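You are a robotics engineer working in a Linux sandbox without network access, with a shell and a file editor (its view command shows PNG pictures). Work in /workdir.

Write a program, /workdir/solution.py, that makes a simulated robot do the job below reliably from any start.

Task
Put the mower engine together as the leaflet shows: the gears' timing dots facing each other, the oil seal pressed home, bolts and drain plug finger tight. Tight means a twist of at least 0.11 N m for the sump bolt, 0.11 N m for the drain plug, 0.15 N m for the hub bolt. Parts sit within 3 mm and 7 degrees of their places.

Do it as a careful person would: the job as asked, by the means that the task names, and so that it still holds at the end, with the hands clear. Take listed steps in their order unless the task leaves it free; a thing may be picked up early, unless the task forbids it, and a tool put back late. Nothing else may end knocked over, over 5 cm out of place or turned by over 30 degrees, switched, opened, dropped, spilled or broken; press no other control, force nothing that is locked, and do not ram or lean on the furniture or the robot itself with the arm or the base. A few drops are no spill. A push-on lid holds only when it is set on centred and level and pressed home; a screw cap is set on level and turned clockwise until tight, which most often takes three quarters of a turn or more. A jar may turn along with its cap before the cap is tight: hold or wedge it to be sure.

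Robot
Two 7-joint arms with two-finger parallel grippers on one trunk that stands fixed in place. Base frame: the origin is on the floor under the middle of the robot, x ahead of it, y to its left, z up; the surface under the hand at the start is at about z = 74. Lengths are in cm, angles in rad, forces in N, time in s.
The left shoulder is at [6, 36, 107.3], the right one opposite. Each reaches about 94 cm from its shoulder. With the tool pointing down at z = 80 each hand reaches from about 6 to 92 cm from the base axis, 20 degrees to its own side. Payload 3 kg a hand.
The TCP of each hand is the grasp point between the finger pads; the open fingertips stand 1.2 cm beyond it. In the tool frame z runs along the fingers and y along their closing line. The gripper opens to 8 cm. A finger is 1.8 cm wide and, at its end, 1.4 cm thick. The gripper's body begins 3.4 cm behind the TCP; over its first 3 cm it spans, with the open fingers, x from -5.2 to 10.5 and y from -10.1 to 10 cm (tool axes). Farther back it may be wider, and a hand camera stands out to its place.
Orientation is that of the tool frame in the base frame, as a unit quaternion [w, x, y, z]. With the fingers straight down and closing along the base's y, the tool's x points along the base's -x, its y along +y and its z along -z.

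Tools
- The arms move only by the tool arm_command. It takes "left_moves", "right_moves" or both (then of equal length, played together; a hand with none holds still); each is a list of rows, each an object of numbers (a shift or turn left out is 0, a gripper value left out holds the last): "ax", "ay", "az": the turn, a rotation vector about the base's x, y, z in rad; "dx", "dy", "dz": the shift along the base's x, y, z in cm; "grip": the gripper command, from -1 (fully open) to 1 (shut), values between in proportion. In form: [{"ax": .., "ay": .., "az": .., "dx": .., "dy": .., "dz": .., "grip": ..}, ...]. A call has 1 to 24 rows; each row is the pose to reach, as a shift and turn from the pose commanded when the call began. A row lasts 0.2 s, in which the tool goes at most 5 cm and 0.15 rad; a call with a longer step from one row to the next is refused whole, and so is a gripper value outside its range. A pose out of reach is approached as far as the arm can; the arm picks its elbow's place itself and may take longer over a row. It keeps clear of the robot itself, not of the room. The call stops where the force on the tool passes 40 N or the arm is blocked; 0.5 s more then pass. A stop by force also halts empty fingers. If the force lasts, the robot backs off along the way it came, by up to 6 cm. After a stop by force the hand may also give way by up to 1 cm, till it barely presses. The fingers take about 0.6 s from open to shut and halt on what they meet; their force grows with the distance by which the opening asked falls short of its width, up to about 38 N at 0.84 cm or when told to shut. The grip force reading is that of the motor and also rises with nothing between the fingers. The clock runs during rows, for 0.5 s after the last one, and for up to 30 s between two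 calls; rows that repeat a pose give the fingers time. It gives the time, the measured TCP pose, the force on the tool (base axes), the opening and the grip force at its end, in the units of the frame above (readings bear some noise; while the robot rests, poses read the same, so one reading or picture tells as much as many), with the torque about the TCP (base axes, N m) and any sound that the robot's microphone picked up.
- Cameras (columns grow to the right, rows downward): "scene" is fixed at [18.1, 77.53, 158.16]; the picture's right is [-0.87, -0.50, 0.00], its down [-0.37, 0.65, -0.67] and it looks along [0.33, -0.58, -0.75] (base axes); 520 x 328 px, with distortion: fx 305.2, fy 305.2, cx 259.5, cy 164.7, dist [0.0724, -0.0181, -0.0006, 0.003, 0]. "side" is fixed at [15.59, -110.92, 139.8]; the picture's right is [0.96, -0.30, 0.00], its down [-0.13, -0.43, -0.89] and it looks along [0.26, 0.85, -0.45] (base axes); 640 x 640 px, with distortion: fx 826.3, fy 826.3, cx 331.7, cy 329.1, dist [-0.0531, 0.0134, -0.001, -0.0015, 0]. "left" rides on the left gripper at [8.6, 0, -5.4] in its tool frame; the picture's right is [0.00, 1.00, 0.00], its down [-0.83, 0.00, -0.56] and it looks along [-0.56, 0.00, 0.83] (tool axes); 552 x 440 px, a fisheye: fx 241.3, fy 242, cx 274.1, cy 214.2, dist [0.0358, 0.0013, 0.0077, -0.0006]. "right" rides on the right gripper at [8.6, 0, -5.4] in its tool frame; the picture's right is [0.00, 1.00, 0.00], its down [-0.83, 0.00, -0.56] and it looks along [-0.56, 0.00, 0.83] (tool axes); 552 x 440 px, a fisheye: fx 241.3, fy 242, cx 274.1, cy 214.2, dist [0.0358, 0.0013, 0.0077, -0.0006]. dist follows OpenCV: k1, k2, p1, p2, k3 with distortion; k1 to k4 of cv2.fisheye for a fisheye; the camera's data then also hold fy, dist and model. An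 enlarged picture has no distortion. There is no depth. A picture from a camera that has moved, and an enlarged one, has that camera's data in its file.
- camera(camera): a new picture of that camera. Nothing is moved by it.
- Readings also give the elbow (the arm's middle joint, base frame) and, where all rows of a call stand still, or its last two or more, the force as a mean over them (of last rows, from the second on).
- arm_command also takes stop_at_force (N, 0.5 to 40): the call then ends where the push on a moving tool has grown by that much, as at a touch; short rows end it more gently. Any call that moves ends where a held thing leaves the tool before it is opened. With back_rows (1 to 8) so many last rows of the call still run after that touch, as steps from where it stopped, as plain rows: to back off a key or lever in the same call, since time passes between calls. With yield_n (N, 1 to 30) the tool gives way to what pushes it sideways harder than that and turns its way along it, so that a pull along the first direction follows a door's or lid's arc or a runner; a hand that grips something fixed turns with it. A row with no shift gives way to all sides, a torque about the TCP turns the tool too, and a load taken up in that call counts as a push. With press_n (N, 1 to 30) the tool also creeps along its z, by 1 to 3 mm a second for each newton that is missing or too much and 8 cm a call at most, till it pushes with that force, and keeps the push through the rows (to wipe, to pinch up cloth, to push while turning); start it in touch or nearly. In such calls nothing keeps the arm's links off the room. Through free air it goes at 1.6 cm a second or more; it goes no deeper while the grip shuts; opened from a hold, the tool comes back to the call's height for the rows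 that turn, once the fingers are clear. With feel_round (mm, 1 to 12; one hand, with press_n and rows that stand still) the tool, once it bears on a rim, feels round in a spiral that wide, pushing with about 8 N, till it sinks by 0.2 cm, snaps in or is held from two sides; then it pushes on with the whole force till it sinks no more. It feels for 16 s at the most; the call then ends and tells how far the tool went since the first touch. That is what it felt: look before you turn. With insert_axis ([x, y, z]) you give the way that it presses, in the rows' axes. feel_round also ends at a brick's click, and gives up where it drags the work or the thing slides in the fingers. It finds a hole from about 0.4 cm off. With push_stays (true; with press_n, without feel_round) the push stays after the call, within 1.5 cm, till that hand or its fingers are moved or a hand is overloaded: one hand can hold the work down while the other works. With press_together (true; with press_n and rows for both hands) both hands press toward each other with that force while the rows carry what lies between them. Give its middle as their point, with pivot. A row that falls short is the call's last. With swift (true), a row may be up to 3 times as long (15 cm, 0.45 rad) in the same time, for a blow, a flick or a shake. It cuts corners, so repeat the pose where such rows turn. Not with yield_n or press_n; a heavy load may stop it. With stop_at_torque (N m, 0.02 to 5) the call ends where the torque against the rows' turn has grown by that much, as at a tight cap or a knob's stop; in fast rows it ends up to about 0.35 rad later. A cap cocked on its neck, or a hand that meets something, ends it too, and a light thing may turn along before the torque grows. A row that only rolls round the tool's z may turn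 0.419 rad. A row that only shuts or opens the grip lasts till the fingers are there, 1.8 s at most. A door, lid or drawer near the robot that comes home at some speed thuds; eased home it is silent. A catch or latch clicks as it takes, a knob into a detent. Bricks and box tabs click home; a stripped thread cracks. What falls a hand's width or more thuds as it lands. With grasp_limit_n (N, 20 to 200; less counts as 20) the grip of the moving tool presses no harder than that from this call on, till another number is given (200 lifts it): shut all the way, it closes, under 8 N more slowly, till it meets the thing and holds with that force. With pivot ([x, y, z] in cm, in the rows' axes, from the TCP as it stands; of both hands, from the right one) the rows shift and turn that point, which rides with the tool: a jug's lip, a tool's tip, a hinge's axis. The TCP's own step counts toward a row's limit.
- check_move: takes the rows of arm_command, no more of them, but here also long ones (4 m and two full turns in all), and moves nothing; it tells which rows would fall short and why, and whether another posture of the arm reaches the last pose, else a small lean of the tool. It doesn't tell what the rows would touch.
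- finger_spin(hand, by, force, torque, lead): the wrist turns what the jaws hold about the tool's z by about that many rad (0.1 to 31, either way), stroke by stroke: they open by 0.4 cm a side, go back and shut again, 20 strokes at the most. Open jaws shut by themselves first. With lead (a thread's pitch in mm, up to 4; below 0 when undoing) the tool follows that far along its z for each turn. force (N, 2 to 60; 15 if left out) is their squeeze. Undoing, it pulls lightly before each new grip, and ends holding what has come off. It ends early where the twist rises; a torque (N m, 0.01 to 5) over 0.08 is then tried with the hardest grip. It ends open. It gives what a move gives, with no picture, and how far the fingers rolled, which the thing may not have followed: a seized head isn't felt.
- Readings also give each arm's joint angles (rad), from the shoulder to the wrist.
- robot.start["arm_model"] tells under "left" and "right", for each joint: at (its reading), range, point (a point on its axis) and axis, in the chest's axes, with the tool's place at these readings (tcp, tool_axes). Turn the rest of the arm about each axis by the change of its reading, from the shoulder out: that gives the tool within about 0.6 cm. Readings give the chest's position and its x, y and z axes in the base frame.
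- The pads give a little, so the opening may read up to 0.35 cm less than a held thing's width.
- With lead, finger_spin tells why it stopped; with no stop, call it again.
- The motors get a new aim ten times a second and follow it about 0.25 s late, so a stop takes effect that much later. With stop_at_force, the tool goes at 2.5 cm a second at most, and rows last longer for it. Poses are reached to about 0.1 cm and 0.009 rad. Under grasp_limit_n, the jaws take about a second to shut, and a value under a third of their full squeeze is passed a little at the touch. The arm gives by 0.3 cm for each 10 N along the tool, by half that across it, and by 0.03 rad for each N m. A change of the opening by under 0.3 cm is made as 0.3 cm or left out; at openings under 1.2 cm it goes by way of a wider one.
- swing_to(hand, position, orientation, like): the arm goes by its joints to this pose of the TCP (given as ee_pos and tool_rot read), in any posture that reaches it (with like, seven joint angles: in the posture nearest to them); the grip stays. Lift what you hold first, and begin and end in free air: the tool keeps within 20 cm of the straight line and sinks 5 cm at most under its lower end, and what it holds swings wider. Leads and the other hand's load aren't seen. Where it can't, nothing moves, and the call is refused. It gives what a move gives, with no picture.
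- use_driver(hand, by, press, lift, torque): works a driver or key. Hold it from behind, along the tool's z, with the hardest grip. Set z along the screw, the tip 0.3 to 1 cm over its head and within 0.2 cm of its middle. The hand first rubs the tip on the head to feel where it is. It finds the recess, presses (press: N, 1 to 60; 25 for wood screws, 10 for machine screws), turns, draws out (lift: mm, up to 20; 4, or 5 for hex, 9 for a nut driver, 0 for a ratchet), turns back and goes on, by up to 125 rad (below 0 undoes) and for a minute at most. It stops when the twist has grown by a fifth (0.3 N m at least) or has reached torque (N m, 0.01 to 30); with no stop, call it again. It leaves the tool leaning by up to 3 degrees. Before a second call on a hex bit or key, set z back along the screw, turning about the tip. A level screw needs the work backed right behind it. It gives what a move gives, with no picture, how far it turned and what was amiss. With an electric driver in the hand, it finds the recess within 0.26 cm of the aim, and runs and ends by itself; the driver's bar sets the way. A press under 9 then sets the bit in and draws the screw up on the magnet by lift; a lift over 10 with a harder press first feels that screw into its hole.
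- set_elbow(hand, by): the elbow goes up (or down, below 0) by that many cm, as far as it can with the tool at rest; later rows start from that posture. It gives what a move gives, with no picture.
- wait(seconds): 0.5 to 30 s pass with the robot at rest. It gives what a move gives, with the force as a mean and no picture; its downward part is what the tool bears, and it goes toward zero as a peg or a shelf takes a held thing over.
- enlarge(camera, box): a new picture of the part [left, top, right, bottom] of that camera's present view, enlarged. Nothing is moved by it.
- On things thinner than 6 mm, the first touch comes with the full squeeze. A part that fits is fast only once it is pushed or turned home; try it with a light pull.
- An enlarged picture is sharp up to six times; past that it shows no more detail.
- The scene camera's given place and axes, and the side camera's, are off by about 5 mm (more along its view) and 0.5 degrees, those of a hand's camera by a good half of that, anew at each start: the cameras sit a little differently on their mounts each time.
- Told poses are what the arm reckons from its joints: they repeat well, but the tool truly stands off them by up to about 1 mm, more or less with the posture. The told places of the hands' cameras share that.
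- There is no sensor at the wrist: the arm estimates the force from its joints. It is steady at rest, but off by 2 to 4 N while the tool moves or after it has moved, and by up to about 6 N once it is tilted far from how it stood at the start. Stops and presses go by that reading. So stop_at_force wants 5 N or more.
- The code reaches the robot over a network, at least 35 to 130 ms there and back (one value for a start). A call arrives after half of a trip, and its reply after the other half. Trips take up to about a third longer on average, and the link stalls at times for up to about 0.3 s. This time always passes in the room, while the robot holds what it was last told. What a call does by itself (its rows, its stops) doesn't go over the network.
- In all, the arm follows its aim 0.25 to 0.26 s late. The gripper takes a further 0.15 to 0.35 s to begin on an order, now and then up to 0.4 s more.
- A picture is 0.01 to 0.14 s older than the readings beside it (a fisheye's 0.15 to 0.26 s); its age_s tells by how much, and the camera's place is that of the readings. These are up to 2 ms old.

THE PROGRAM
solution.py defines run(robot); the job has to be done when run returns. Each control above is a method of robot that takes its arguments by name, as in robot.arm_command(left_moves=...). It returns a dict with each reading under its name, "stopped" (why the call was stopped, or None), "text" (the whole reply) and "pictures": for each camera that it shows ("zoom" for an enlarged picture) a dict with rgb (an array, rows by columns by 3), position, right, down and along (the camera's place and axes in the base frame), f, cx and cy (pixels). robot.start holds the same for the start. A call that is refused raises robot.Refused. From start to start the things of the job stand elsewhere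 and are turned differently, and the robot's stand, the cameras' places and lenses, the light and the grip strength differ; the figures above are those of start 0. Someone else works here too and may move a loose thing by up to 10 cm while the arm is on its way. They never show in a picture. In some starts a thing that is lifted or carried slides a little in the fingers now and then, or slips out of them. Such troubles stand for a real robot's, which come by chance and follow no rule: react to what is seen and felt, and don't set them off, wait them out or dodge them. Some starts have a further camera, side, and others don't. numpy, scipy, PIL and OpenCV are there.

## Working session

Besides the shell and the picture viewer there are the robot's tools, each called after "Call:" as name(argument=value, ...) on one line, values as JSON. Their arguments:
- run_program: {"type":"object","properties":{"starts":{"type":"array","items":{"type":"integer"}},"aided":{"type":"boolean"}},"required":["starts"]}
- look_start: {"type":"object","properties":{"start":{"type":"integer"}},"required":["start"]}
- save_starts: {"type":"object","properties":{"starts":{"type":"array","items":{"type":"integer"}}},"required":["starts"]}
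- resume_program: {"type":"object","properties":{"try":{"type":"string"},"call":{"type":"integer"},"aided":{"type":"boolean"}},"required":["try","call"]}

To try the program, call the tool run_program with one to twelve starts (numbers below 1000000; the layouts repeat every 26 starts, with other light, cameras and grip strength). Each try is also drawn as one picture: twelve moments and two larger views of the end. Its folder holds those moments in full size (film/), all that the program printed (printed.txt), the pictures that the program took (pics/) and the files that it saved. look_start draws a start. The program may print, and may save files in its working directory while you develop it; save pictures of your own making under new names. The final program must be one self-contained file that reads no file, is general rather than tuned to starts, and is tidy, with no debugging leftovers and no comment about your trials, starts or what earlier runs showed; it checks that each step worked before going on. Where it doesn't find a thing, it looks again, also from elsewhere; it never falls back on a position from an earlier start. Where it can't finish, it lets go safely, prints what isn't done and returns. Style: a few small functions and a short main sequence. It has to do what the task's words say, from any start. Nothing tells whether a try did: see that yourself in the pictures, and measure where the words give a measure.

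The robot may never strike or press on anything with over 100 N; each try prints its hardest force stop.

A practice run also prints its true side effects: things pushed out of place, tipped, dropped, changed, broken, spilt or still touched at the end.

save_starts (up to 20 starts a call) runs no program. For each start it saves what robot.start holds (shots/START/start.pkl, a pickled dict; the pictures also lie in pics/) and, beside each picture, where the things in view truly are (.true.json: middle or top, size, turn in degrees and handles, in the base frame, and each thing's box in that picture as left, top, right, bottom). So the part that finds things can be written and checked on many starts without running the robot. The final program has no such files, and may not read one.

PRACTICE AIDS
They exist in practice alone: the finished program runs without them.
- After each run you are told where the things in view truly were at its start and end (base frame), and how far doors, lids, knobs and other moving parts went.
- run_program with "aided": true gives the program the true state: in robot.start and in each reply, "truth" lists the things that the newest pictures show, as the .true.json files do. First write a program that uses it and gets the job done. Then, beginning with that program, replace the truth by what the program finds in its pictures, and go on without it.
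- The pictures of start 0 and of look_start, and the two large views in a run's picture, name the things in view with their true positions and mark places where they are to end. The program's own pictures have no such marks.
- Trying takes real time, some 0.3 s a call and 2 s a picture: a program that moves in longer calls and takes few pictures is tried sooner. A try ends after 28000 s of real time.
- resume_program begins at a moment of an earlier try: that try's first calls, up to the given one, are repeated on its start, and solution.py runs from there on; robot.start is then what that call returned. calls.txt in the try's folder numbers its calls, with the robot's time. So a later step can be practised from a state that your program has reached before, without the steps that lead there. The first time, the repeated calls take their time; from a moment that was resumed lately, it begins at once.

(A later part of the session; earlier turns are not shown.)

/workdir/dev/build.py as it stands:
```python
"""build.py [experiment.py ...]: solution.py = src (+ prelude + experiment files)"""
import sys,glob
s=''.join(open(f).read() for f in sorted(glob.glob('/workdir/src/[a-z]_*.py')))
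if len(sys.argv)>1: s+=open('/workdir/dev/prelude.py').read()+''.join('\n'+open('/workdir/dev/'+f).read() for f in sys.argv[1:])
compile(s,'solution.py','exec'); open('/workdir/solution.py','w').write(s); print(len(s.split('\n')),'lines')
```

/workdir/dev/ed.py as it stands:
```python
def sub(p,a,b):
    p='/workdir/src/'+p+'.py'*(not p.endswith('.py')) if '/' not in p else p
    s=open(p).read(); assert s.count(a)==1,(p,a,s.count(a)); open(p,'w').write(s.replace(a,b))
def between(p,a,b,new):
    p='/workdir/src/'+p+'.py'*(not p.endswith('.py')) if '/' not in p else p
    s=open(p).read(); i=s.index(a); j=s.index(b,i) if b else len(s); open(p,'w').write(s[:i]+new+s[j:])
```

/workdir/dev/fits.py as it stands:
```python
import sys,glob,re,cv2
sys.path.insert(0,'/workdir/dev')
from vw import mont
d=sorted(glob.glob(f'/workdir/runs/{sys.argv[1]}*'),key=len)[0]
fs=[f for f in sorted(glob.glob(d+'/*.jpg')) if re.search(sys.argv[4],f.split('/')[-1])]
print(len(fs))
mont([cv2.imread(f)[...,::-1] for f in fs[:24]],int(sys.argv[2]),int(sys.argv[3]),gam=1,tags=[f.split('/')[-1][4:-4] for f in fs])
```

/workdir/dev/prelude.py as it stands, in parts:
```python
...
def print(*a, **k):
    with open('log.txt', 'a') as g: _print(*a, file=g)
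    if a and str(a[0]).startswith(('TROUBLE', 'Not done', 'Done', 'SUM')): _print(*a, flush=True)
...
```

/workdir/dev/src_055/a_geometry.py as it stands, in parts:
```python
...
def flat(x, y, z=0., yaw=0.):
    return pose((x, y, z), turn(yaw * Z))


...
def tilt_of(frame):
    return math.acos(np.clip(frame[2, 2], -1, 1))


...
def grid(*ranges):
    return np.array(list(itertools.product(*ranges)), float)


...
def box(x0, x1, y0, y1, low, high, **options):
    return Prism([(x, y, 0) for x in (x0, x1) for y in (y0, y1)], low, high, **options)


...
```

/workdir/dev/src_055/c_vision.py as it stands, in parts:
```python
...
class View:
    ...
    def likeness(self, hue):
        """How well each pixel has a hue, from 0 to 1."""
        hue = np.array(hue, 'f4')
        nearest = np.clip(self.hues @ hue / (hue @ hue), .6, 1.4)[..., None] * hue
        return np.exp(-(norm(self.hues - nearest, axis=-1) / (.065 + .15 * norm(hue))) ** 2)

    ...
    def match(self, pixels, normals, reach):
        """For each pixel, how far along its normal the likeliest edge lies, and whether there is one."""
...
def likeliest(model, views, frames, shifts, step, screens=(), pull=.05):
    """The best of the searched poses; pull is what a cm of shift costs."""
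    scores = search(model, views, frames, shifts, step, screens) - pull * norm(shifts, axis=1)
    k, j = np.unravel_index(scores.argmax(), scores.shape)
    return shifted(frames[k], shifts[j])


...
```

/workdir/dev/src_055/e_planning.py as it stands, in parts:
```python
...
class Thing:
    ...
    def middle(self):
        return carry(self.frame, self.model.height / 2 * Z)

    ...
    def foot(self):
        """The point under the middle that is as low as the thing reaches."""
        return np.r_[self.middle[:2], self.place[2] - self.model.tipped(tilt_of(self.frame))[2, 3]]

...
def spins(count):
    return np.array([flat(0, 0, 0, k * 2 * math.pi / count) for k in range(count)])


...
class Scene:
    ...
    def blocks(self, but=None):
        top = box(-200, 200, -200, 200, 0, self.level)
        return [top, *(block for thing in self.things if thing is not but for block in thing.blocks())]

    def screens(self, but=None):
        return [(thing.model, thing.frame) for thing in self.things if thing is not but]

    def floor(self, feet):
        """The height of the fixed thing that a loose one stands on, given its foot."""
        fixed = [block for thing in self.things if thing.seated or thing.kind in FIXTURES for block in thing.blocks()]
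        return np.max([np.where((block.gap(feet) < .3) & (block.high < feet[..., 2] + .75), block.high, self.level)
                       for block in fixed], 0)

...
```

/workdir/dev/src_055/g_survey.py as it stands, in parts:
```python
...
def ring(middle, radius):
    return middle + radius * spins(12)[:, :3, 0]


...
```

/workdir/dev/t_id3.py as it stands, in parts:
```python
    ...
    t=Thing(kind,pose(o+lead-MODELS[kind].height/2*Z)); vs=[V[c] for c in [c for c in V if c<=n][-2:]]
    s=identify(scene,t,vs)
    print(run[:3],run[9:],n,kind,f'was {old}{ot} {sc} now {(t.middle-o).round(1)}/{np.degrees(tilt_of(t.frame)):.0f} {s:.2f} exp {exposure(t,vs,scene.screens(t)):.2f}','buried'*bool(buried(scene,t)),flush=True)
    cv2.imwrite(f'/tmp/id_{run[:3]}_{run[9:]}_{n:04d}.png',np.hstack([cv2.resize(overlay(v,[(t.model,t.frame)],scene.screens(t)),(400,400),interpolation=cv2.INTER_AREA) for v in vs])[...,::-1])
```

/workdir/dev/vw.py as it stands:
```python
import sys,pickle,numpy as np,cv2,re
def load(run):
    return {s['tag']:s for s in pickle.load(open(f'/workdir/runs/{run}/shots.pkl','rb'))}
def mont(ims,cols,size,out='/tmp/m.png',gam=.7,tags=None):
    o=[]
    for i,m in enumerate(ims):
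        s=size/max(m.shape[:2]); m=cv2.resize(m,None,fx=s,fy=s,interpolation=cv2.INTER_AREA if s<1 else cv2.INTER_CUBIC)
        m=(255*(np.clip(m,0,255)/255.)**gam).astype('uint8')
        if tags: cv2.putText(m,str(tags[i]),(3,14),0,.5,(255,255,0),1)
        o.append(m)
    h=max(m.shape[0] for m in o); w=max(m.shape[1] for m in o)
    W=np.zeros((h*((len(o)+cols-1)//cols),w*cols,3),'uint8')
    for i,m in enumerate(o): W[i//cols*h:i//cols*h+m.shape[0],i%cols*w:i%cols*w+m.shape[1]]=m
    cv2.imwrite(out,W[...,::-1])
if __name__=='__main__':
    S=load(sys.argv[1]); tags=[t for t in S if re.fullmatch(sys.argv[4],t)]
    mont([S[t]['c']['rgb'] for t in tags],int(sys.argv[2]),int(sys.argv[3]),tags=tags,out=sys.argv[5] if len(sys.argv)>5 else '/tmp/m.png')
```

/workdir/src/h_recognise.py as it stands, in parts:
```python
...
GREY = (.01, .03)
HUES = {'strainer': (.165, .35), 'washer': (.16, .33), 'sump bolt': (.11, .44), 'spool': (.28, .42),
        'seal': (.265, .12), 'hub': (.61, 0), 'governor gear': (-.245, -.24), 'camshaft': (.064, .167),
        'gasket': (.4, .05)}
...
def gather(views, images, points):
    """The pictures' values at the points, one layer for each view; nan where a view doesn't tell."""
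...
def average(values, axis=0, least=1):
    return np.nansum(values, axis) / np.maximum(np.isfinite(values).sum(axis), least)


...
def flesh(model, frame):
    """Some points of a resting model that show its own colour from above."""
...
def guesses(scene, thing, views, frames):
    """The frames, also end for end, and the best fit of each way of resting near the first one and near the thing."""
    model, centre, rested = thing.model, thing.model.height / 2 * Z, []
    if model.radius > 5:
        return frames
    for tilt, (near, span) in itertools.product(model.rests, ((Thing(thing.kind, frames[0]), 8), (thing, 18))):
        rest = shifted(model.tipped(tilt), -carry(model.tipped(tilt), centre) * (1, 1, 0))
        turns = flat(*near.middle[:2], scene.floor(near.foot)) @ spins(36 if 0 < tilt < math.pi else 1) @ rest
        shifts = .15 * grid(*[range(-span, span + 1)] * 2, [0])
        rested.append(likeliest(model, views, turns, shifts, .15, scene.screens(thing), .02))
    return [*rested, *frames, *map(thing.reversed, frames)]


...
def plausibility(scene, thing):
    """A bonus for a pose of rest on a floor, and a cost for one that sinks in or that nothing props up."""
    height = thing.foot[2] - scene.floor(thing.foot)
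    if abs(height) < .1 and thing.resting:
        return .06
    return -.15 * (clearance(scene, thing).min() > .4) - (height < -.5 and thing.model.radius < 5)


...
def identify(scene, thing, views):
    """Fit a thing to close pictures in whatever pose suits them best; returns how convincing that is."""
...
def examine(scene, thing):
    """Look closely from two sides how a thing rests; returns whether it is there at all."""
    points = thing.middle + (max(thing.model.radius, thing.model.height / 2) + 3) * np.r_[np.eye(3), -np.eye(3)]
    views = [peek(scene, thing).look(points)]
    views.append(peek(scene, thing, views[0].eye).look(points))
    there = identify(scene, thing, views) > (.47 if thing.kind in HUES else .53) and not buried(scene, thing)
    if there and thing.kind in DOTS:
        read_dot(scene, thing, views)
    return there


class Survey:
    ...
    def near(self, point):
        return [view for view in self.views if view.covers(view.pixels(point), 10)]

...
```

```bash
cd /workdir && python3 dev/build.py; grep "EXAMINE\|Trouble\|LEADS\|DROP \|TRUTH\|>> approach\|>> shift\|>> nudge\|>> pick\|CONFIRM cam" runs/058_start124/log.txt | cut -c1-190 | sed -n 2,60p; grep STOCK runs/058_start124/log.txt | grep -o "leaflet[^']*\|camshaft[^']*" | tr '\n' ' '
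```

```text
2413 lines
>> approach 82 t199 crank gear@[31.8, 29.9, 1.2] left cost 7.4 w3.1 o4.0 to [0.0, 0.0, 7.8]/0
>> pick 90 t213 crank gear@[31.7, 29.7, 1.1] left cost 7.4 w3.1 o4.0 to [0.0, 0.0, 7.8]/0
DROP crank gear [19.9  7.5 22.4]
Trouble: DROPPED crank gear.
  TRUTH [('crank gear', [10.57, 13.0, 1.14], 194.0, 0)]
EXAMINE 150 crank gear@[10.3, 13.4, 1.1] -> crank gear@[10.5, 13.0, 1.1] score 0.57 halo 0.03 
>> approach 150 t373 camshaft@[7.4, 13.9, 4.1] left cost 2.0 wNone o2.0 to [19.9, 42.0, 0.0]/0
>> shift 158 t402 camshaft@[7.4, 13.9, 4.0] left cost 2.0 wNone o2.0 to [19.9, 42.0, 0.0]/0
>> pick 158 t402 camshaft@[7.4, 13.9, 4.0] left cost 2.0 wNone o2.0 to [19.9, 42.0, 0.0]/0
>> approach 173 t439 crank gear@[10.5, 13.0, 1.1] left cost 6.2 w3.1 o4.0 to [0.0, 0.0, 7.8]/0
>> pick 182 t457 crank gear@[10.5, 13.1, 1.0] left cost 6.2 w3.1 o4.0 to [0.0, 0.0, 7.8]/0
  TRUTH [('crank gear', [0.07, -0.1, 8.14], 1.0, 0)]
>> approach 208 t511 camshaft@[20.0, 42.0, 4.0] left cost 1.8 w1.44 o2.34 to [-0.0, 5.4, 2.4]/0
Trouble: the camshaft is not where it was.
  TRUTH [('camshaft', [14.07, 44.4, 4.04], 161.0, 180)]
EXAMINE 267 camshaft@[14.0, 44.6, 4.0] -> camshaft@[14.0, 44.4, 4.0]/180 score 0.57 halo 0.07 
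>> approach 267 t645 camshaft@[14.0, 44.4, 4.0]/180 left cost 2.2 wNone o3.5 to [19.9, 42.0, 3.6]/88
>> shift 276 t667 camshaft@[14.1, 44.4, 4.1]/180 left cost 2.2 wNone o3.5 to [19.9, 42.0, 3.6]/88
>> pick 276 t667 camshaft@[14.1, 44.4, 4.1]/180 left cost 2.2 wNone o3.5 to [19.9, 42.0, 3.6]/88
EXAMINE 299 camshaft@[19.9, 46.2, 3.6]/90 -> camshaft@[19.9, 46.2, 3.7]/90 score 0.43 halo 0.08 
Trouble: the camshaft is not where it was put.
  TRUTH [('camshaft', [19.97, 46.2, 3.84], -89.0, 89)]
CONFIRM camshaft@[19.7, 46.4, 3.4]/88 False halo 0.08
LEADS camshaft trail [19.9 42.   3.6] [[20, 42, 2], [20, 47, 2], [17, 10, 3], [-13, 64, 3], [-18, 14, 3], [-18, -8, 4], [18, -5, 2], [10, -28, 3]]
EXAMINE 358 camshaft@[19.9, 42.0, 2.0] -> camshaft@[19.9, 47.0, 2.7]/56 score 0.14 halo 0.34 
EXAMINE 366 camshaft@[20.1, 47.0, 2.5] -> camshaft@[19.7, 46.2, 3.9]/93 score 0.31 halo 0.07 
EXAMINE 374 camshaft@[16.8, 10.3, 2.9] -> camshaft@[15.5, 8.1, 2.7]/56 score 0.09 halo 0.06 
EXAMINE 382 camshaft@[-12.8, 63.6, 2.8] -> camshaft@[-11.4, 66.1, 2.7]/56 score 0.10 halo 0.09 
EXAMINE 390 camshaft@[-18.4, 13.7, 2.9] -> camshaft@[-22.5, 14.7, 2.7]/56 score 0.03 halo 0.60 
Trouble: the camshaft is not in sight.
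  TRUTH [('camshaft', [19.97, 46.2, 3.84], -89.0, 89)]
CONFIRM camshaft@[-0.0, 5.4, 6.4] False halo 0.00
EXAMINE 440 camshaft@[22.8, 47.9, 4.0] -> camshaft@[20.0, 46.4, 2.7]/56 score 0.24 halo 0.15 
LEADS camshaft trail [19.9 42.   3.6] [[20, 42, 2], [20, 46, 2], [-1, 66, 4], [-19, -6, 4], [17, 10, 1], [18, -7, 4], [-16, 3, 5], [-19, 15, 3]]
EXAMINE 448 camshaft@[19.9, 42.0, 2.0] -> camshaft@[20.4, 46.4, 3.6]/146 score 0.14 halo 0.20 
EXAMINE 456 camshaft@[19.9, 46.3, 2.4] -> camshaft@[19.9, 46.2, 3.7]/89 score 0.47 halo 0.07 
EXAMINE 464 camshaft@[-0.7, 66.1, 4.1] -> camshaft@[1.3, 71.3, 2.7]/56 score 0.05 halo 0.40 
EXAMINE 472 camshaft@[-18.6, -6.4, 4.2] -> camshaft@[-23.2, -6.6, 2.7]/56 score 0.01 halo 0.77 
EXAMINE 480 camshaft@[17.5, 9.5, 1.4] -> camshaft@[16.2, 7.5, 3.6]/146 score 0.07 halo 0.06 
Trouble: the camshaft is not in sight.
  TRUTH [('camshaft', [19.97, 46.2, 3.84], -89.0, 89)]
LEADS camshaft trail [19.9 42.   3.6] [[20, 47, 2], [20, 42, 2], [-19, 21, 5], [-13, 64, 3], [10, 34, 1], [18, 10, 3], [18, -6, 2], [9, -28, 3]]
EXAMINE 531 camshaft@[20.1, 47.0, 2.4] -> camshaft@[19.9, 46.2, 3.7]/89 score 0.45 halo 0.07 
EXAMINE 539 camshaft@[19.9, 42.0, 2.0] -> camshaft@[19.8, 47.4, 4.0] score 0.24 halo 0.17 
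EXAMINE 547 camshaft@[-18.9, 20.9, 4.6] -> camshaft@[-22.0, 21.8, 2.7]/56 score 0.01 halo 0.78 
EXAMINE 555 camshaft@[-12.8, 64.2, 2.8] -> camshaft@[-13.2, 66.7, 2.7]/56 score 0.14 halo 0.10 
EXAMINE 563 camshaft@[10.4, 33.5, 1.4] -> camshaft@[10.5, 30.7, 2.7]/56 score 0.09 halo 0.07 
Trouble: the camshaft is not in sight.
  TRUTH [('camshaft', [19.97, 46.2, 3.84], -89.0, 89)]
LEADS camshaft trail [19.9 42.   3.6] [[20, 42, 2], [20, 46, 2], [15, 64, 3], [10, 34, 1], [-17, 12, 4], [-18, -7, 4], [-18, 39, 2], [17, 10, 1]]
EXAMINE 611 camshaft@[19.9, 42.0, 2.0] -> camshaft@[19.3, 47.2, 2.7]/56 score 0.13 halo 0.29 
EXAMINE 619 camshaft@[20.0, 46.3, 2.4] -> camshaft@[19.9, 46.3, 3.6]/87 score 0.41 halo 0.09 
EXAMINE 627 camshaft@[15.0, 64.4, 3.0] -> camshaft@[14.6, 67.5, 2.7]/56 score 0.09 halo 0.13 
EXAMINE 635 camshaft@[10.4, 33.5, 1.4] -> camshaft@[10.1, 29.6, 2.7]/56 score 0.16 halo 0.07 
EXAMINE 643 camshaft@[-17.0, 12.0, 4.5] -> camshaft@[-22.6, 13.4, 2.7]/56 score 0.02 halo 0.66 
Trouble: the camshaft is not in sight.
  TRUTH [('camshaft', [19.97, 46.2, 3.84], -89.0, 89)]
leaflet@[26.0, 4.6, 13.0] camshaft@[7.3, 13.9, 4.0] leaflet@[26.0, 4.6, 13.0] camshaft@[7.4, 13.9, 4.1] leaflet@[26.0, 4.6, 13.0] camshaft@[14.0, 44.4, 4.0]/180 leaflet@[26.0, 4.6, 13.0] leaflet@[26.0, 4.6, 13.0] leaflet@[25.5, 4.6, 13.0] leaflet@[26.0, 4.6, 13.0] 
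```

```bash
cd /workdir && python3 dev/fits.py 058_start124 4 380 '0(267|299|456|619)_.*idcam'
```

```text
8
```

View /tmp/m.png

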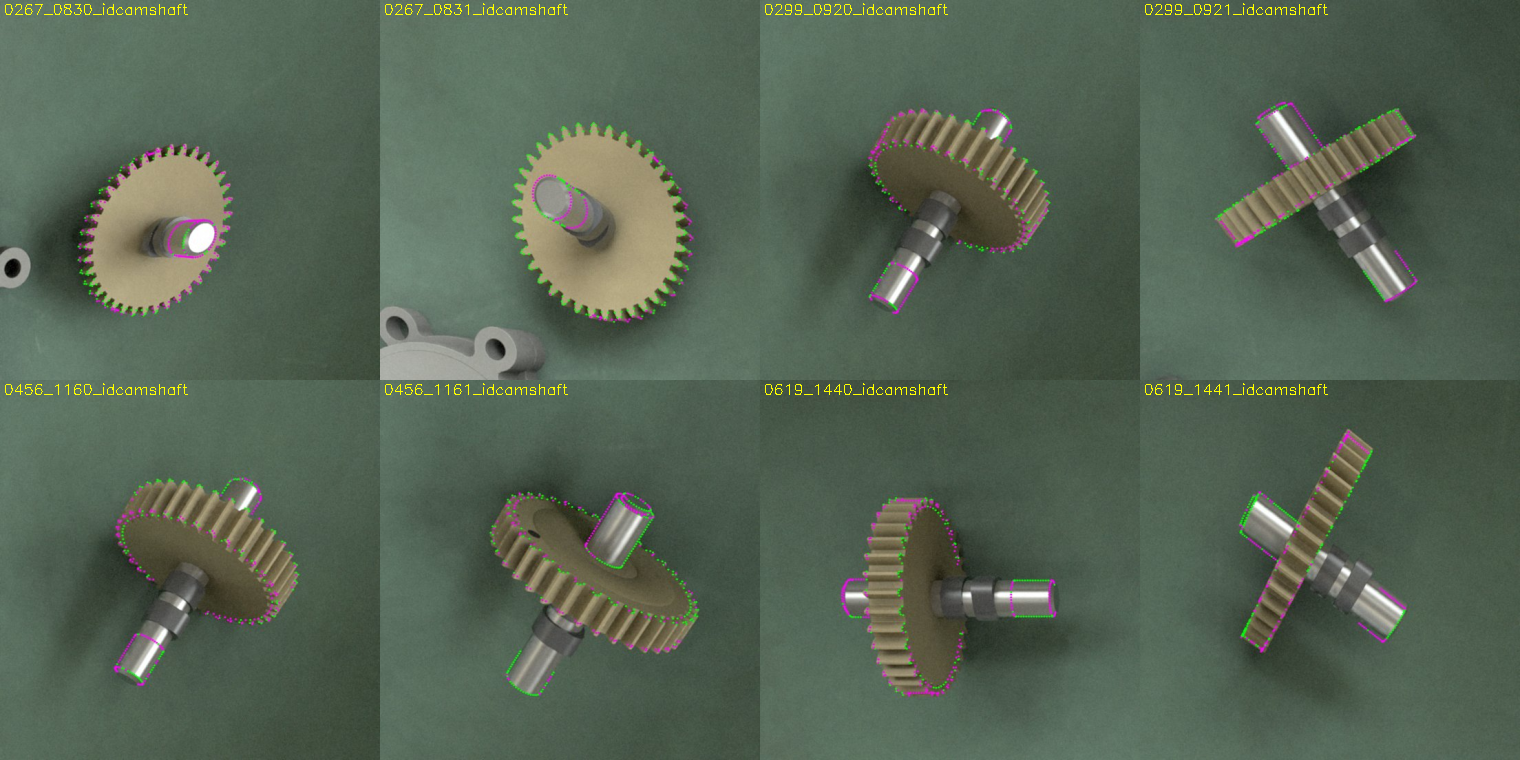

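```bash
cd /workdir && grep -h EXAMINE runs/04[3-9]_start*/log.txt runs/05*_start*/log.txt | grep -v buried | python3 -c "
import sys,re,collections
d=collections.defaultdict(list)
for l in sys.stdin:
    m=re.match(r'EXAMINE \d+ (.*?)@.* -> .*@(\[.*\])(\S*) score (\S+) halo (\S+)',l)
    if m and m[1] not in ('dowel','sump bolt'): d[m[1]].append(m[4][2:])
for k,v in d.items(): print(k,' '.join(sorted(v)))
"; grep -n "class Gear" -A32 src/a_geometry.py
```

```text
strainer 60 60 60 64 68
seal 64 72 95
hub bolt 24 25 31 59 61 61 62 65 67 70 71 72 74 74 77
washer 23 41 47 54 54 54 57 57 58 59 60 62 64 68 70 70 70 71 72
hub 21 32 65 72 75
camshaft 01 01 02 03 05 07 09 09 09 10 13 14 14 14 16 24 24 31 41 43 45 47 47 57 58 63 66 70 75
crank gear 57 68 74 83 86
spool 47 52 53 56 68 70 71 72 73 74 79
governor gear 65 68 76 83 84 88 88
gasket 80 81 82 82 83 92
cover 72
153:class Gear(Prism):
154-    """A toothed disc; flank lists (radius, half width) from a tooth's root to its tip."""
155-
156-    def __init__(self, count, first, flank, low, high):
157-        super().__init__([(0, 0, flank[-1][0] - .1)], low, high, seen='top')
158-        self.count, self.first, self.flank, self.radius = count, first, np.array(flank), flank[-1][0]
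159-
160-    def outlines(self, spacing):
161-        side = np.c_[self.flank, 0 * self.flank[:, 0]]
162-        side = np.r_[side * [1, -1, 1], side[::-1]]
163-        point, normal = (side[1:] + side[:-1]) / 2, np.cross(unit(side[1:] - side[:-1]), Z)
164-        turns = turn((self.first + np.arange(self.count) * 2 * math.pi / self.count)[:, None] * Z)
165-        yield (point @ turns.mT).reshape(-1, 3), (normal @ turns.mT).reshape(-1, 3)
166-
167-
168-def disc(radius, low, high, bore=0, at=(0, 0), **options):
169-    return Prism([(*at, radius)], low, high, radius - bore if bore else None, **options)
170-
171-
172-def box(x0, x1, y0, y1, low, high, **options):
173-    return Prism([(x, y, 0) for x in (x0, x1) for y in (y0, y1)], low, high, **options)
174-
175-
176-def hexagon(width, low, high, at=(0, 0), **options):
177-    corners = [(at[0] + width / 3 ** .5 * math.sin(a), at[1] + width / 3 ** .5 * math.cos(a), 0)
178-               for a in np.arange(6) * math.pi / 3]
179-    return Prism(corners, low, high, **options)
180-
181-
182-class Model:
183-    """A union of prisms, with the edges that a camera can see on it."""
184-
185-    def __init__(self, prisms, spacing=.15):
```

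```bash
cd /workdir && dev/e <<'EOF'
from ed import *
sub('h_recognise','''    """Look closely from two sides how a thing rests; returns whether it is there at all."""''','''    """Look closely from two sides how a thing rests; returns whether it is there. After setbacks a poorer fit will do."""''')
sub('h_recognise','''    there = identify(scene, thing, views) > (.47 if thing.kind in HUES else .53) and''','''    least = .4 if thing.kind == 'camshaft' else .48 if thing.kind in HUES else .54
    there = identify(scene, thing, views) > least - .015 * scene.setbacks and''')
EOF
for r in 104 116; do grep "EXAMINE\|Trouble: [^D]\|DROP \|>> shift\|>> nudge\|>> insert\|REPLAN" runs/058_start$r/log.txt | sed 's/EXAMINE \([0-9]*\) .* -> /EX \1 /; s/ halo.*//; s/, /,/g; s/ t[0-9][0-9]* / /' | cut -c1-110 | awk '/^>> insert/{printf "%s ", "|"$3; next} {print}' | head -70; echo; echo ------; done
```

```text
|97 |137 DROP camshaft [-5.7 18.3  6. ]
EX 186 camshaft@[-5.7,18.2,3.9] score 0.66
|197 |227 DROP strainer [ -5.9 -14.    6.7]
EX 283 strainer@[-13.5,-17.3,1.0]/90 score 0.64
>> shift 291 strainer@[-13.5,-17.3,1.0]/90 left cost 3.8 wNone o3.5 to [-8.9,20.8,1.0]/90
>> shift 320 strainer@[-7.9,22.1,1.0]/90 right cost 4.5 wNone o2.75 to [-8.1,22.0,0.1]/0
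EX 344 strainer@[-8.0,22.0,1.5] score 0.68
|357 |390 DROP governor gear [12.4  8.7  7.3]
EX 445 governor gear@[10.4,9.9,1.0] score 0.65
|456 |487 DROP washer [ -8.3 -18.8   7. ]
EX 545 washer@[-12.1,-14.7,0.1] score 0.54
>> shift 554 washer@[-12.1,-14.6,0.2] right cost 9.0 wNone o4.25 to [-8.1,24.0,0.0]/0
>> shift 582 washer@[-7.8,24.1,0.1] right cost 10.2 wNone o4.25 to [-8.1,24.0,0.0]/0
>> shift 604 washer@[-8.1,23.9,0.0] left cost 13.1 wNone o4.25 to [-8.1,24.0,0.0]/0
>> nudge 625 washer@[-8.1,24.0,0.2] right cost 8.3 wNone o0 to [-11.7,23.9,-0.1]/0
EX 638 washer@[-11.3,23.9,0.1] score 0.70
>> shift 648 washer@[-11.3,23.9,0.0] left cost 9.1 wNone o4.25 to [-8.1,24.0,0.0]/0
>> nudge 669 washer@[-8.0,24.0,0.0] left cost 8.5 wNone o0 to [-9.0,28.7,-0.1]/0
EX 681 washer@[-8.3,24.7,0.1] score 0.64
>> shift 690 washer@[-8.4,24.8,0.0] left cost 9.4 wNone o4.25 to [-8.1,24.0,0.0]/0
>> nudge 712 washer@[-7.9,24.0,0.2] right cost 8.3 wNone o0 to [-10.7,19.8,-0.1]/0
EX 725 washer@[-11.0,20.9,0.1] score 0.47
REPLAN
>> nudge 744 washer@[-11.0,21.0,0.0] left cost 8.9 wNone o0 to [-9.7,25.0,-0.2]/0
EX 756 washer@[-11.0,21.2,0.2] score 0.57
Trouble: the washer does not keep still.
REPLAN
>> nudge 812 washer@[-11.0,21.3,0.2] right cost 9.2 wNone o7.5 to [-10.5,25.1,-0.2]/0
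EX 825 washer@[-10.6,24.7,0.2] score 0.60
|838 |872 |903 DROP dowel [  5.6 -11.5  13.9]
EX 959 dowel@[5.1,-13.2,0.5]/90 score 0.61
|971 >> shift 1017 dowel@[5.2,-13.1,0.5]/90 right cost 4.9 wNone o1.5 to [-7.2,21.2,0.5]/90
>> shift 1042 dowel@[-8.1,21.8,0.5]/90 right cost 5.3 wNone o1.75 to [-8.1,22.0,0.2]/9
EX 1064 dowel@[-8.0,22.0,1.2] score 0.55
|1077 DROP dowel [ 7.1 14.5  8.1]
EX 1128 dowel@[14.4,64.5,1.2] score 0.28
EX 1136 dowel@[5.3,17.0,0.5]/90 score 0.65
>> shift 1145 dowel@[5.2,17.1,0.6]/90 right cost 6.2 wNone o1.75 to [-6.1,22.0,0.1]/9
EX 1169 dowel@[-6.0,21.8,1.2] score 0.54
|1182 |1219 DROP gasket [  9.3 -22.2  14.3]
EX 1275 gasket@[10.9,-23.5,1.0]/8 score 0.92
|1287 |1323 |1362 REPLAN
>> shift 1398 sump bolt@[-12.0,-10.1,0.7]/84 right cost 4.1 wNone o5.75 to [-8.6,29.7,0.4]/83
|1430 >> shift 1460 sump bolt@[-17.8,-38.3,0.7]/84 right cost 2.7 wNone o1.25 to [20.1,-29.4,0.4]/83
|1488 REPLAN
>> shift 1521 sump bolt@[-17.1,-26.9,0.7]/84 right cost 4.6 wNone o1.25 to [-7.8,31.9,0.4]/84
|1552 |1590 |1624 |1669 |1697 >> shift 1722 hub bolt@[-5.0,10.2,1.5]/74 left cost 11.6 wNone o2.75 to [-3.3,22.9,0.4]/74
|1749 
------
>> shift 90 crank gear@[10.9,15.1,1.1] left cost 1.3 wNone o4.5 to [-6.1,42.0,0.0]/0
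REPLAN
|123 DROP crank gear [-2.8 35.   7.7]
EX 181 crank gear@[-4.2,35.6,1.1] score 0.68
|192 |226 |256 |285 DROP governor gear [ 8.1 25.6  4.4]
EX 338 governor gear@[7.3,23.6,1.0] score 0.68
|349 |379 DROP washer [ -7.6 -16.1  10.2]
EX 433 washer@[-7.6,-15.8,0.2] score 0.54
>> shift 441 washer@[-7.6,-15.9,0.1] left cost 8.6 wNone o4.25 to [-6.1,42.0,0.0]/0
Trouble: the washer slipped out.
EX 496 washer@[-6.4,-15.7,0.1] score 0.71
>> shift 505 washer@[-6.5,-15.6,0.2] right cost 13.6 wNone o4.25 to [20.1,-42.0,0.0]/0
>> shift 530 washer@[20.0,-42.0,0.2] right cost 11.7 wNone o4.25 to [20.1,-42.0,0.0]/0
>> shift 550 washer@[20.1,-41.8,0.1] right cost 11.5 wNone o4.25 to [20.1,-42.0,0.0]/0
>> shift 570 washer@[20.2,-42.0,0.0] right cost 11.4 wNone o4.25 to [20.1,-42.0,0.0]/0
>> shift 590 washer@[20.0,-41.9,0.2] right cost 9.1 wNone o4.25 to [20.1,-42.0,0.0]/0
REPLAN
>> nudge 619 washer@[20.2,-41.9,0.1] right cost 6.0 wNone o0 to [15.7,-41.7,-0.1]/0
EX 631 washer@[16.6,-41.9,0.2] score 0.68
|643 Trouble: the washer slipped out.
EX 697 washer@[17.0,-21.5,0.1] score 0.54
>> shift 705 washer@[17.0,-21.4,0.1] right cost 9.5 wNone o4.25 to [24.1,-33.9,0.0]/0
>> nudge 727 washer@[24.2,-34.0,0.1] right cost 6.9 wNone o0 to [20.5,-34.3,-0.1]/0
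EX 739 washer@[20.6,-34.3,0.2] score 0.59
|751 |782 DROP spool [ 9.8 35.4  4.1]
EX 837 spool@[9.8,35.3,0.7] score 0.70
|848 |881 DROP dowel [-11.1 -21.3   6.6]
EX 934 dowel@[-10.6,-23.2,0.5]/90 score 0.68
|945 >> shift 989 dowel@[-10.6,-23.2,0.5]/90 left cost 6.3 wNone o2.75 to [-7.3,40.3,0.5]/90
>> shift 1017 dowel@[-6.1,40.0,0.5]/90 left cost 8.9 wNone o1.75 to [-6.1,40.0,0.4]/0
EX 1042 dowel@[-6.0,40.0,1.2] score 0.71
|1054 DROP dowel [-2.8 32.4  4.9]
EX 1108 dowel@[-2.8,32.4,1.2] score 0.74
|1119 |1166 |1196 DROP cover [-8.9 19.9 14.6]
EX 1251 cover@[-8.5,20.1,2.7] score 0.72
|1262 |1292 |1321 >> shift 1351 sump bolt@[-2.0,-14.1,0.7]/84 right cost 8.3 wNone o1.5 to [17.9,-33.3,0.4]/84
Trouble: the sump bolt slipped out.
EX 1405 sump bolt@[-0.7,-8.1,1.3]/84 score 0.27
EX 1413 sump bolt@[-7.0,6.1,3.2]/180 score 0.32
EX 1421 sump bolt@[-6.9,7.9,3.2]/180 score 0.36
EX 1429 sump bolt@[-5.1,8.5,3.2]/180 score 0.47
>> shift 1438 sump bolt@[14.6,-11.0,0.7]/83 right cost 2.9 wNone o5.75 to [-8.6,24.1,0.4]/83
|1466 Trouble: no hand gets at the sump bolt.
EX 1528 sump bolt@[-0.7,-9.0,0.8]/91 score 0.67
>> shift 1537 sump bolt@[-0.8,-8.9,1.0]/93 right cost 10.5 wNone o3.0 to [-3.6,24.7,0.9]/91
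|1567 |1604 |1638 |1684 |1714 >> shift 1740 hub bolt@[22.2,5.4,0.9]/74 left cost 4.9 wNone o4.0 to [-6.2,25.6,0.4]/74
|1767 
------
```

```bash
cd /workdir && dev/lg 058_start116 436 447 . 170; dev/lg 058_start116 636 650 . 170; dev/lg 058_start104 830 840 . 170
```

```text
 436 t958 arm_c l 2x[0.0,0.0,0.0] g8.0 -> [-7.79,-15.18,34.09] side 114 tilt 0.4 F[0.6,0.5,-1.5] o8.0 g0.0 w1
 437 t960 arm_c l 8x[0.0,0.0,-21.71] -> [-7.84,-15.19,12.37] side 114 tilt 0.8 F[2.0,1.2,0.6] o8.0 g0.0 w1
 fit_0438_101_washer share 0.79 at [ -7.557 -15.919 -0.049] yaw -170.6 axis [-0. -0. 1.] moved [ 0.021 -0.069 -0.075]
 439 t961 arm_c l 3x[0.02,-0.07,-1.29] -> [-7.79,-15.31,11.11] side 114 tilt 0.8 F[1.0,0.6,-0.1] o8.0 g0.1 w1
 440 t965 arm_c l 9x[0.0,0.0,-6.29] {'saf': 10.0} -> [-7.78,-15.28,4.79] side 114 tilt 0.8 F[1.1,0.8,0.5] o8.0 g0.1 w2
 fit_0441_102_washer share 0.82 at [ -7.56 -15.892 -0.038] yaw -170.6 axis [-0. -0. 1.] moved [-0.003 0.027 0.011]
>> shift 441 t965 washer@[-7.6,-15.9,0.1] left cost 8.6 wNone o4.25 to [-6.1,42.0,0.0]/0
>> pick 441 t965 washer@[-7.6,-15.9,0.1] left cost 8.6 wNone o4.25 to [-6.1,42.0,0.0]/0
 442 t966 arm_c l 2x[0.0,0.0,0.0] g4.2 -> [-7.78,-15.28,4.8] side 114 tilt 0.8 F[1.1,0.8,0.5] o4.2 g0.0 w1
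 443 t969 arm_c l 9x[-0.01,0.03,-3.47] {'saf': 10.0} -> [-7.84,-15.29,1.36] side 114 tilt 0.8 F[0.7,1.0,0.8] o4.2 g0.2 w1
 444 t971 arm_c l 2x[0.0,0.0,0.0] g0.0 {'grasp_limit_n': 200} -> [-7.84,-15.28,1.36] side 114 tilt 0.8 F[0.8,1.0,0.8] o3.67 g26.6 w2
>> set_down 444 t971 
 445 t975 arm_c l 9x[0.0,0.0,6.94] {'saf': 30} -> [-7.78,-15.27,8.25] side 114 tilt 0.8 F[0.4,0.7,-1.6] o3.67 g26.9 w5
 446 t976 arm_c l 6x[7.75,2.33,7.19,-0.0,0.0,0.09] {'saf': 16} -> [-6.11,-14.75,9.83] side 115 tilt 0.8 F[1.5,1.2,-1.1] o2.68 g0.1 w2 stopped in row 1 (left hand): the he
Trouble: the washer slipped out.
>> withdraw 446 t976
 447 t978 arm_c l 2x[0.0,0.0,0.0] g3.7 -> [-6.15,-14.75,9.88] side 115 tilt 0.8 F[1.0,0.6,-0.3] o3.71 g0.1 w1
 636 t1381 arm_c r 8x[-0.01,0.02,-21.45] -> [16.37,-42.07,12.52] side 43 tilt 50.1 F[0.6,0.4,-1.1] o7.94 g0.0 w1
 fit_0637_141_washer share 0.68 at [ 16.591 -41.989 0.018] yaw 103.1 axis [-0. 0. 1.] moved [-0.037 -0.079 -0.019]
 638 t1382 arm_c r 3x[-0.05,-0.09,-1.55] -> [16.41,-42.19,10.97] side 43 tilt 50.1 F[-0.5,0.3,-0.5] o7.94 g0.2 w1
 639 t1385 arm_c r 8x[0.0,0.0,-5.97] {'saf': 10.0} -> [16.33,-42.16,5.03] side 43 tilt 50.1 F[-0.1,0.7,-0.5] o7.94 g0.0 w1
 fit_0640_142_washer share 0.71 at [ 16.581 -41.977 -0.062] yaw 103.1 axis [-0. 0. 1.] moved [-0.01 0.011 -0.079]
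>> pick 640 t1385 washer@[16.6,-42.0,0.1] right cost 6.6 w3.8 o4.7 to [0.0,-0.0,9.2]/0
 641 t1387 arm_c r 2x[0.0,0.0,0.0] g4.7 -> [16.33,-42.15,5.04] side 43 tilt 50.1 F[-0.2,0.6,-0.5] o4.74 g0.1 w1
 642 t1389 arm_c r 10x[-0.01,0.03,-3.58] {'saf': 10.0} -> [16.31,-42.13,1.48] side 43 tilt 50.1 F[0.2,0.5,0.0] o4.74 g0.1 w1
 643 t1391 arm_c r 2x[0.0,0.0,0.0] g0.0 {'grasp_limit_n': 200} -> [16.34,-42.23,1.47] side 43 tilt 50.0 F[0.1,-0.1,-1.0] o3.6 g27.2 w2
>> insert 643 t1391 right cost 6.6 w3.8 o4.7 to [0.0,-0.0,9.2]/0
 644 t1394 arm_c r 6x[0.0,0.0,3.83] {'saf': 30} -> [16.36,-42.19,5.28] side 43 tilt 50.1 F[1.1,-0.5,-0.9] o3.6 g27.8 w3
 645 t1398 arm_c r 7x[1.27,6.95,0.18,0.02,-0.05,0.21] {'saf': 16} -> [17.66,-35.24,5.46] side 57 tilt 53.1 F[0.0,0.8,-1.6] o3.6 g27.2 w4
 646 t1402 arm_c r 7x[-0.11,7.28,0.12,0.02,-0.04,0.23] {'saf': 16} -> [17.47,-27.93,5.57] side 72 tilt 54.9 F[-1.1,0.6,-0.6] o3.6 g27.0 w4
 647 t1405 arm_c r 7x[-1.52,7.28,0.0,0.01,-0.02,0.24] {'saf': 16} -> [16.11,-21.08,5.6] side 87 tilt 55.7 F[-0.9,-0.6,0.2] o2.6 g0.0 w3 stopped in row 5 (right hand): the
Trouble: the washer slipped out.
>> withdraw 647 t1405
 648 t1406 arm_c r 2x[0.0,0.0,0.0] g3.6 -> [16.11,-21.11,5.59] side 87 tilt 55.7 F[-1.0,-0.8,0.2] o3.63 g0.0 w1
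 649 t1408 arm_c r 7x[0.0,-0.03,2.49] -> [16.09,-21.1,8.05] side 87 tilt 55.7 F[-0.8,-0.4,1.1] o3.63 g0.0 w1
 650 t1411 arm_c r 11x[0.0,0.0,25.92] -> [16.07,-21.09,33.98] side 87 tilt 55.7 F[-0.1,0.2,-1.6] o3.63 g0.1 w1
 TRUTH [('thrust washer',[16.9,-21.48,0.09],-10.0,0)]
 831 t1909 arm_c l 8x[-0.01,0.01,-21.48] -> [-10.57,24.47,12.59] side 90 tilt 50.0 F[-0.8,0.6,-0.9] o7.99 g0.0 w1
 fit_0832_177_washer share 0.66 at [-10.605 24.529 -0.022] yaw -29.9 moved [ 0.022 -0.019 -0.028]
 833 t1910 arm_c l 3x[0.01,-0.14,-1.52] -> [-10.62,24.29,11.1] side 90 tilt 50.1 F[-0.2,0.4,-0.5] o7.99 g0.2 w1
 834 t1913 arm_c l 9x[0.0,0.0,-6.01] {'saf': 10.0} -> [-10.6,24.29,5.1] side 90 tilt 50.1 F[0.1,1.1,-1.4] o7.99 g0.0 w2
 fit_0835_178_washer share 0.63 at [-10.621 24.528 -0.036] yaw -29.9 moved [ 0.014 -0.031 -0.014]
>> pick 835 t1913 washer@[-10.6,24.5,0.1] left cost 7.1 w3.8 o4.7 to [0.0,0.0,9.2]/0
 836 t1915 arm_c l 2x[0.0,0.0,0.0] g4.7 -> [-10.6,24.29,5.1] side 90 tilt 50.1 F[0.2,1.1,-1.4] o4.7 g0.0 w1
 837 t1918 arm_c l 10x[-0.0,0.01,-3.51] {'saf': 10.0} -> [-10.61,24.28,1.57] side 90 tilt 50.1 F[-0.3,-0.1,-1.7] o4.7 g0.0 w1
 838 t1920 arm_c l 2x[0.0,0.0,0.0] g0.0 {'grasp_limit_n': 200} -> [-10.62,24.28,1.58] side 90 tilt 50.0 F[-0.3,-0.2,-1.5] o3.59 g33.9 w2
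>> insert 838 t1920 left cost 7.1 w3.8 o4.7 to [0.0,0.0,9.2]/0
 839 t1925 arm_c l 13x[0.0,0.0,10.09] {'saf': 30} -> [-10.6,24.3,11.66] side 90 tilt 50.1 F[0.0,0.8,-2.0] o3.59 g33.3 w6
 840 t1930 arm_c l 6x[5.44,-6.0,8.18,0.03,-0.02,0.01] {'saf': 16} -> [-5.14,18.33,19.8] side 92 tilt 51.4 F[-0.9,1.3,-1.7] o3.59 g33.8 w7
```

```bash
cd /workdir && dev/e <<'EOF'
from ed import *
sub('e_planning','''        top = box(-200, 200, -200, 200, 0, self.level)
''','''        """The bench top and all things but one; where that one is seen a hair below the top, the top is as low."""
        top = box(-200, 200, -200, 200, 0, np.clip(but.foot[2], self.level - .2, self.level) if but else self.level)
''')
EOF
grep -n "blocks(" src/*.py | grep -v "blocks()" | cut -c1-140; python3 dev/fits.py 058_start116 4 380 '(1405|1421|1429|1528)_.*idsump'
```

```text
src/e_planning.py:79:    def blocks(self):
src/e_planning.py:336:    def blocks(self, but=None):
src/e_planning.py:378:        blocks = self.blocks(thing)
src/e_planning.py:393:        fit, blocks, best = FITS[thing.kind], self.blocks(thing), Plan(np.inf, *[None] * 7)
src/e_planning.py:427:        return np.min([block.beside(spots) + 4 * (block.high < self.level + 4) for block in self.blocks(thing)[1:]], 0
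src/e_planning.py:467:        start, blocks = thing.frame, self.blocks(thing)
src/e_planning.py:503:        blocks, floor, ways = self.blocks(thing), self.floor(thing.foot), -3 * spins(72)[1::2, :3, 0]
src/i_steps.py:31:        crowd = hand_crowding(scene.blocks(thing), tools, plan.opening, strain)[0]
8
```

View /tmp/m.png

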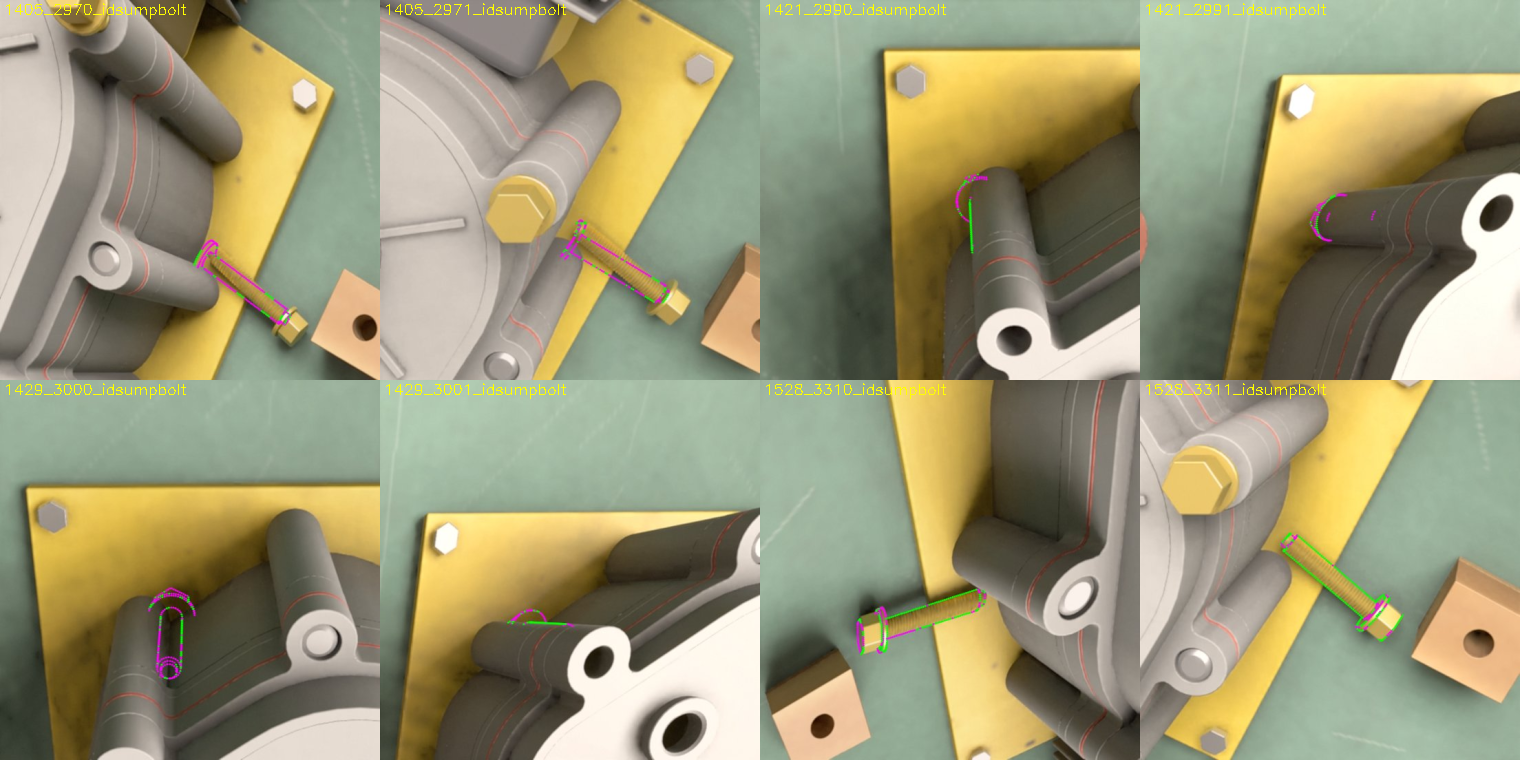

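```bash
cd /workdir && dev/e <<'EOF'
from ed import *
sub('h_recognise','''        turns = flat(*near.middle[:2], scene.floor(near.foot)) @ spins(36 if 0 < tilt < math.pi else 1) @ rest
        shifts = .15 * grid(*[range(-span, span + 1)] * 2, [0])
        rested.append(likeliest(model, views, turns, shifts, .15, scene.screens(thing), .02))
''','''        for floor in np.unique(scene.floor(np.r_[[near.foot], ring(near.foot, 2)]))[-2:]:
            turns = flat(*near.middle[:2], floor) @ spins(36 if 0 < tilt < math.pi else 1) @ rest
            shifts = .15 * grid(*[range(-span, span + 1)] * 2, [0])
            rested.append(likeliest(model, views, turns, shifts, .15, scene.screens(thing), .02))
''')
sub('h_recognise','''    if abs(height) < .1 and thing.resting:
        return .06
''','''    if thing.kind == 'sump bolt' and tilt_of(thing.frame) > 2.4:
        return -1
    if abs(height) < .1 and thing.resting:
        return .06
''')
sub('h_recognise','''a cost for one that sinks in or that nothing props up."""''','''a cost for one that sinks in, would topple or that nothing props up."""''')
s=open('/workdir/dev/t_id3.py').read()
s=s.replace("exp {exposure","tint {average(gather(vs,[v.likeness(HUES.get(kind,GREY)) for v in vs],flesh(t.model,t.frame)),None):.2f} {time.time()-t0:.0f}s exp {exposure").replace("    s=identify","    t0=time.time(); s=identify")
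open('/workdir/dev/t_id3.py','w').write(s)
EOF
dev/two dev/t_id3.py 'bolt|washer (545|725|433)|057.*dowel (403|439|464)|dowel (416|1064|1169)|camshaft 299|spool 334'
```

```text
051 52 1659 hub bolt was [-4.5 10.7  1.5]/74 0.74 now [-4.5 10.7  1.5]/74 0.74 tint 0.85 6s exp 0.79 
051 57 334 spool was [ 23.2 -30.4   0.7]/106 0.71 now [ 23.2 -30.4   0.8]/108 0.58 tint 0.64 4s exp 1.00 
051 64 535 sump bolt was [ -4.3 -12.3   0.6]/84 0.73 now [ -4.3 -12.3   0.6]/83 0.73 tint 0.97 6s exp 1.00 
051 85 416 dowel was [ 0.3 -7.6  1.1]/90 0.84 now [ 0.3 -7.6  1.1]/90 0.77 tint 0.84 5s exp 0.74 
051 85 846 sump bolt was [9.3 8.9 0.9]/92 0.66 now [9.3 8.9 0.9]/92 0.66 tint 0.94 7s exp 1.00 
051 85 868 sump bolt was [9.5 9.3 0.9]/92 0.62 now [9.6 9.3 0.6]/83 0.54 tint 0.95 6s exp 0.80 
051 85 923 sump bolt was [10.4 11.9  1. ]/92 0.76 now [10.4 11.9  1. ]/92 0.75 tint 0.99 7s exp 1.00 
057 57 403 dowel was [ 2.7 -3.9  1.1]/90 0.72 now [-1.7 -6.3  7.1]/13 0.42 tint 0.86 2s exp 0.55 
057 57 439 dowel was [-0.8 10.8  7.2]/14 0.49 now [-0.3 10.8  8.1]/61 0.45 tint 0.93 4s exp 0.83 
057 57 464 dowel was [0.1 9.6 1.1]/90 0.80 now [-0.8 10.4  7.7]/65 0.43 tint 0.82 3s exp 0.71 
058 104 1064 dowel was [-8.  22.   1.2] 0.55 now [-8.  22.   1.2]/0 0.56 tint 0.95 3s exp 1.00 
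058 104 1169 dowel was [-6.  21.8  1.2] 0.54 now [-6.  21.9  1.2]/0 0.54 tint 0.96 3s exp 1.00 
058 104 545 washer was [-12.1 -14.7   0.1] 0.54 now [-12.1 -14.7   0.1]/0 0.54 tint 1.00 4s exp 0.97 
058 104 725 washer was [-11.   20.9   0.1] 0.47 now [-11.   20.9   0.1]/0 0.47 tint 0.99 4s exp 1.00 
058 116 1405 sump bolt was [-0.7 -8.1  1.3]/84 0.27 now [-0.5 -8.2  1.2]/84 0.34 tint 0.94 5s exp 0.89 
058 116 1413 sump bolt was [-7.   6.1  3.2]/180 0.32 now [-6.4  6.7  1.3]/83 0.14 tint 0.31 5s exp 0.15 buried
058 116 1421 sump bolt was [-6.9  7.9  3.2]/180 0.36 now [-8.6  2.8  3.2]/0 0.21 tint 0.30 4s exp 0.78 
058 116 1429 sump bolt was [-5.1  8.5  3.2]/180 0.47 now [-4.   9.2  1.3]/84 0.39 tint 0.71 4s exp 0.55 
058 116 1528 sump bolt was [-0.7 -9.   0.8]/91 0.67 now [-0.7 -9.   0.8]/91 0.68 tint 0.99 6s exp 0.99 
058 116 433 washer was [ -7.6 -15.8   0.2] 0.54 now [ -7.6 -15.9   0.2]/0 0.55 tint 0.74 4s exp 1.00 
058 124 299 camshaft was [19.9 46.2  3.7]/90 0.43 now [20.2 46.2  4.2]/83 0.29 tint 0.69 9s exp 0.71 buried
```

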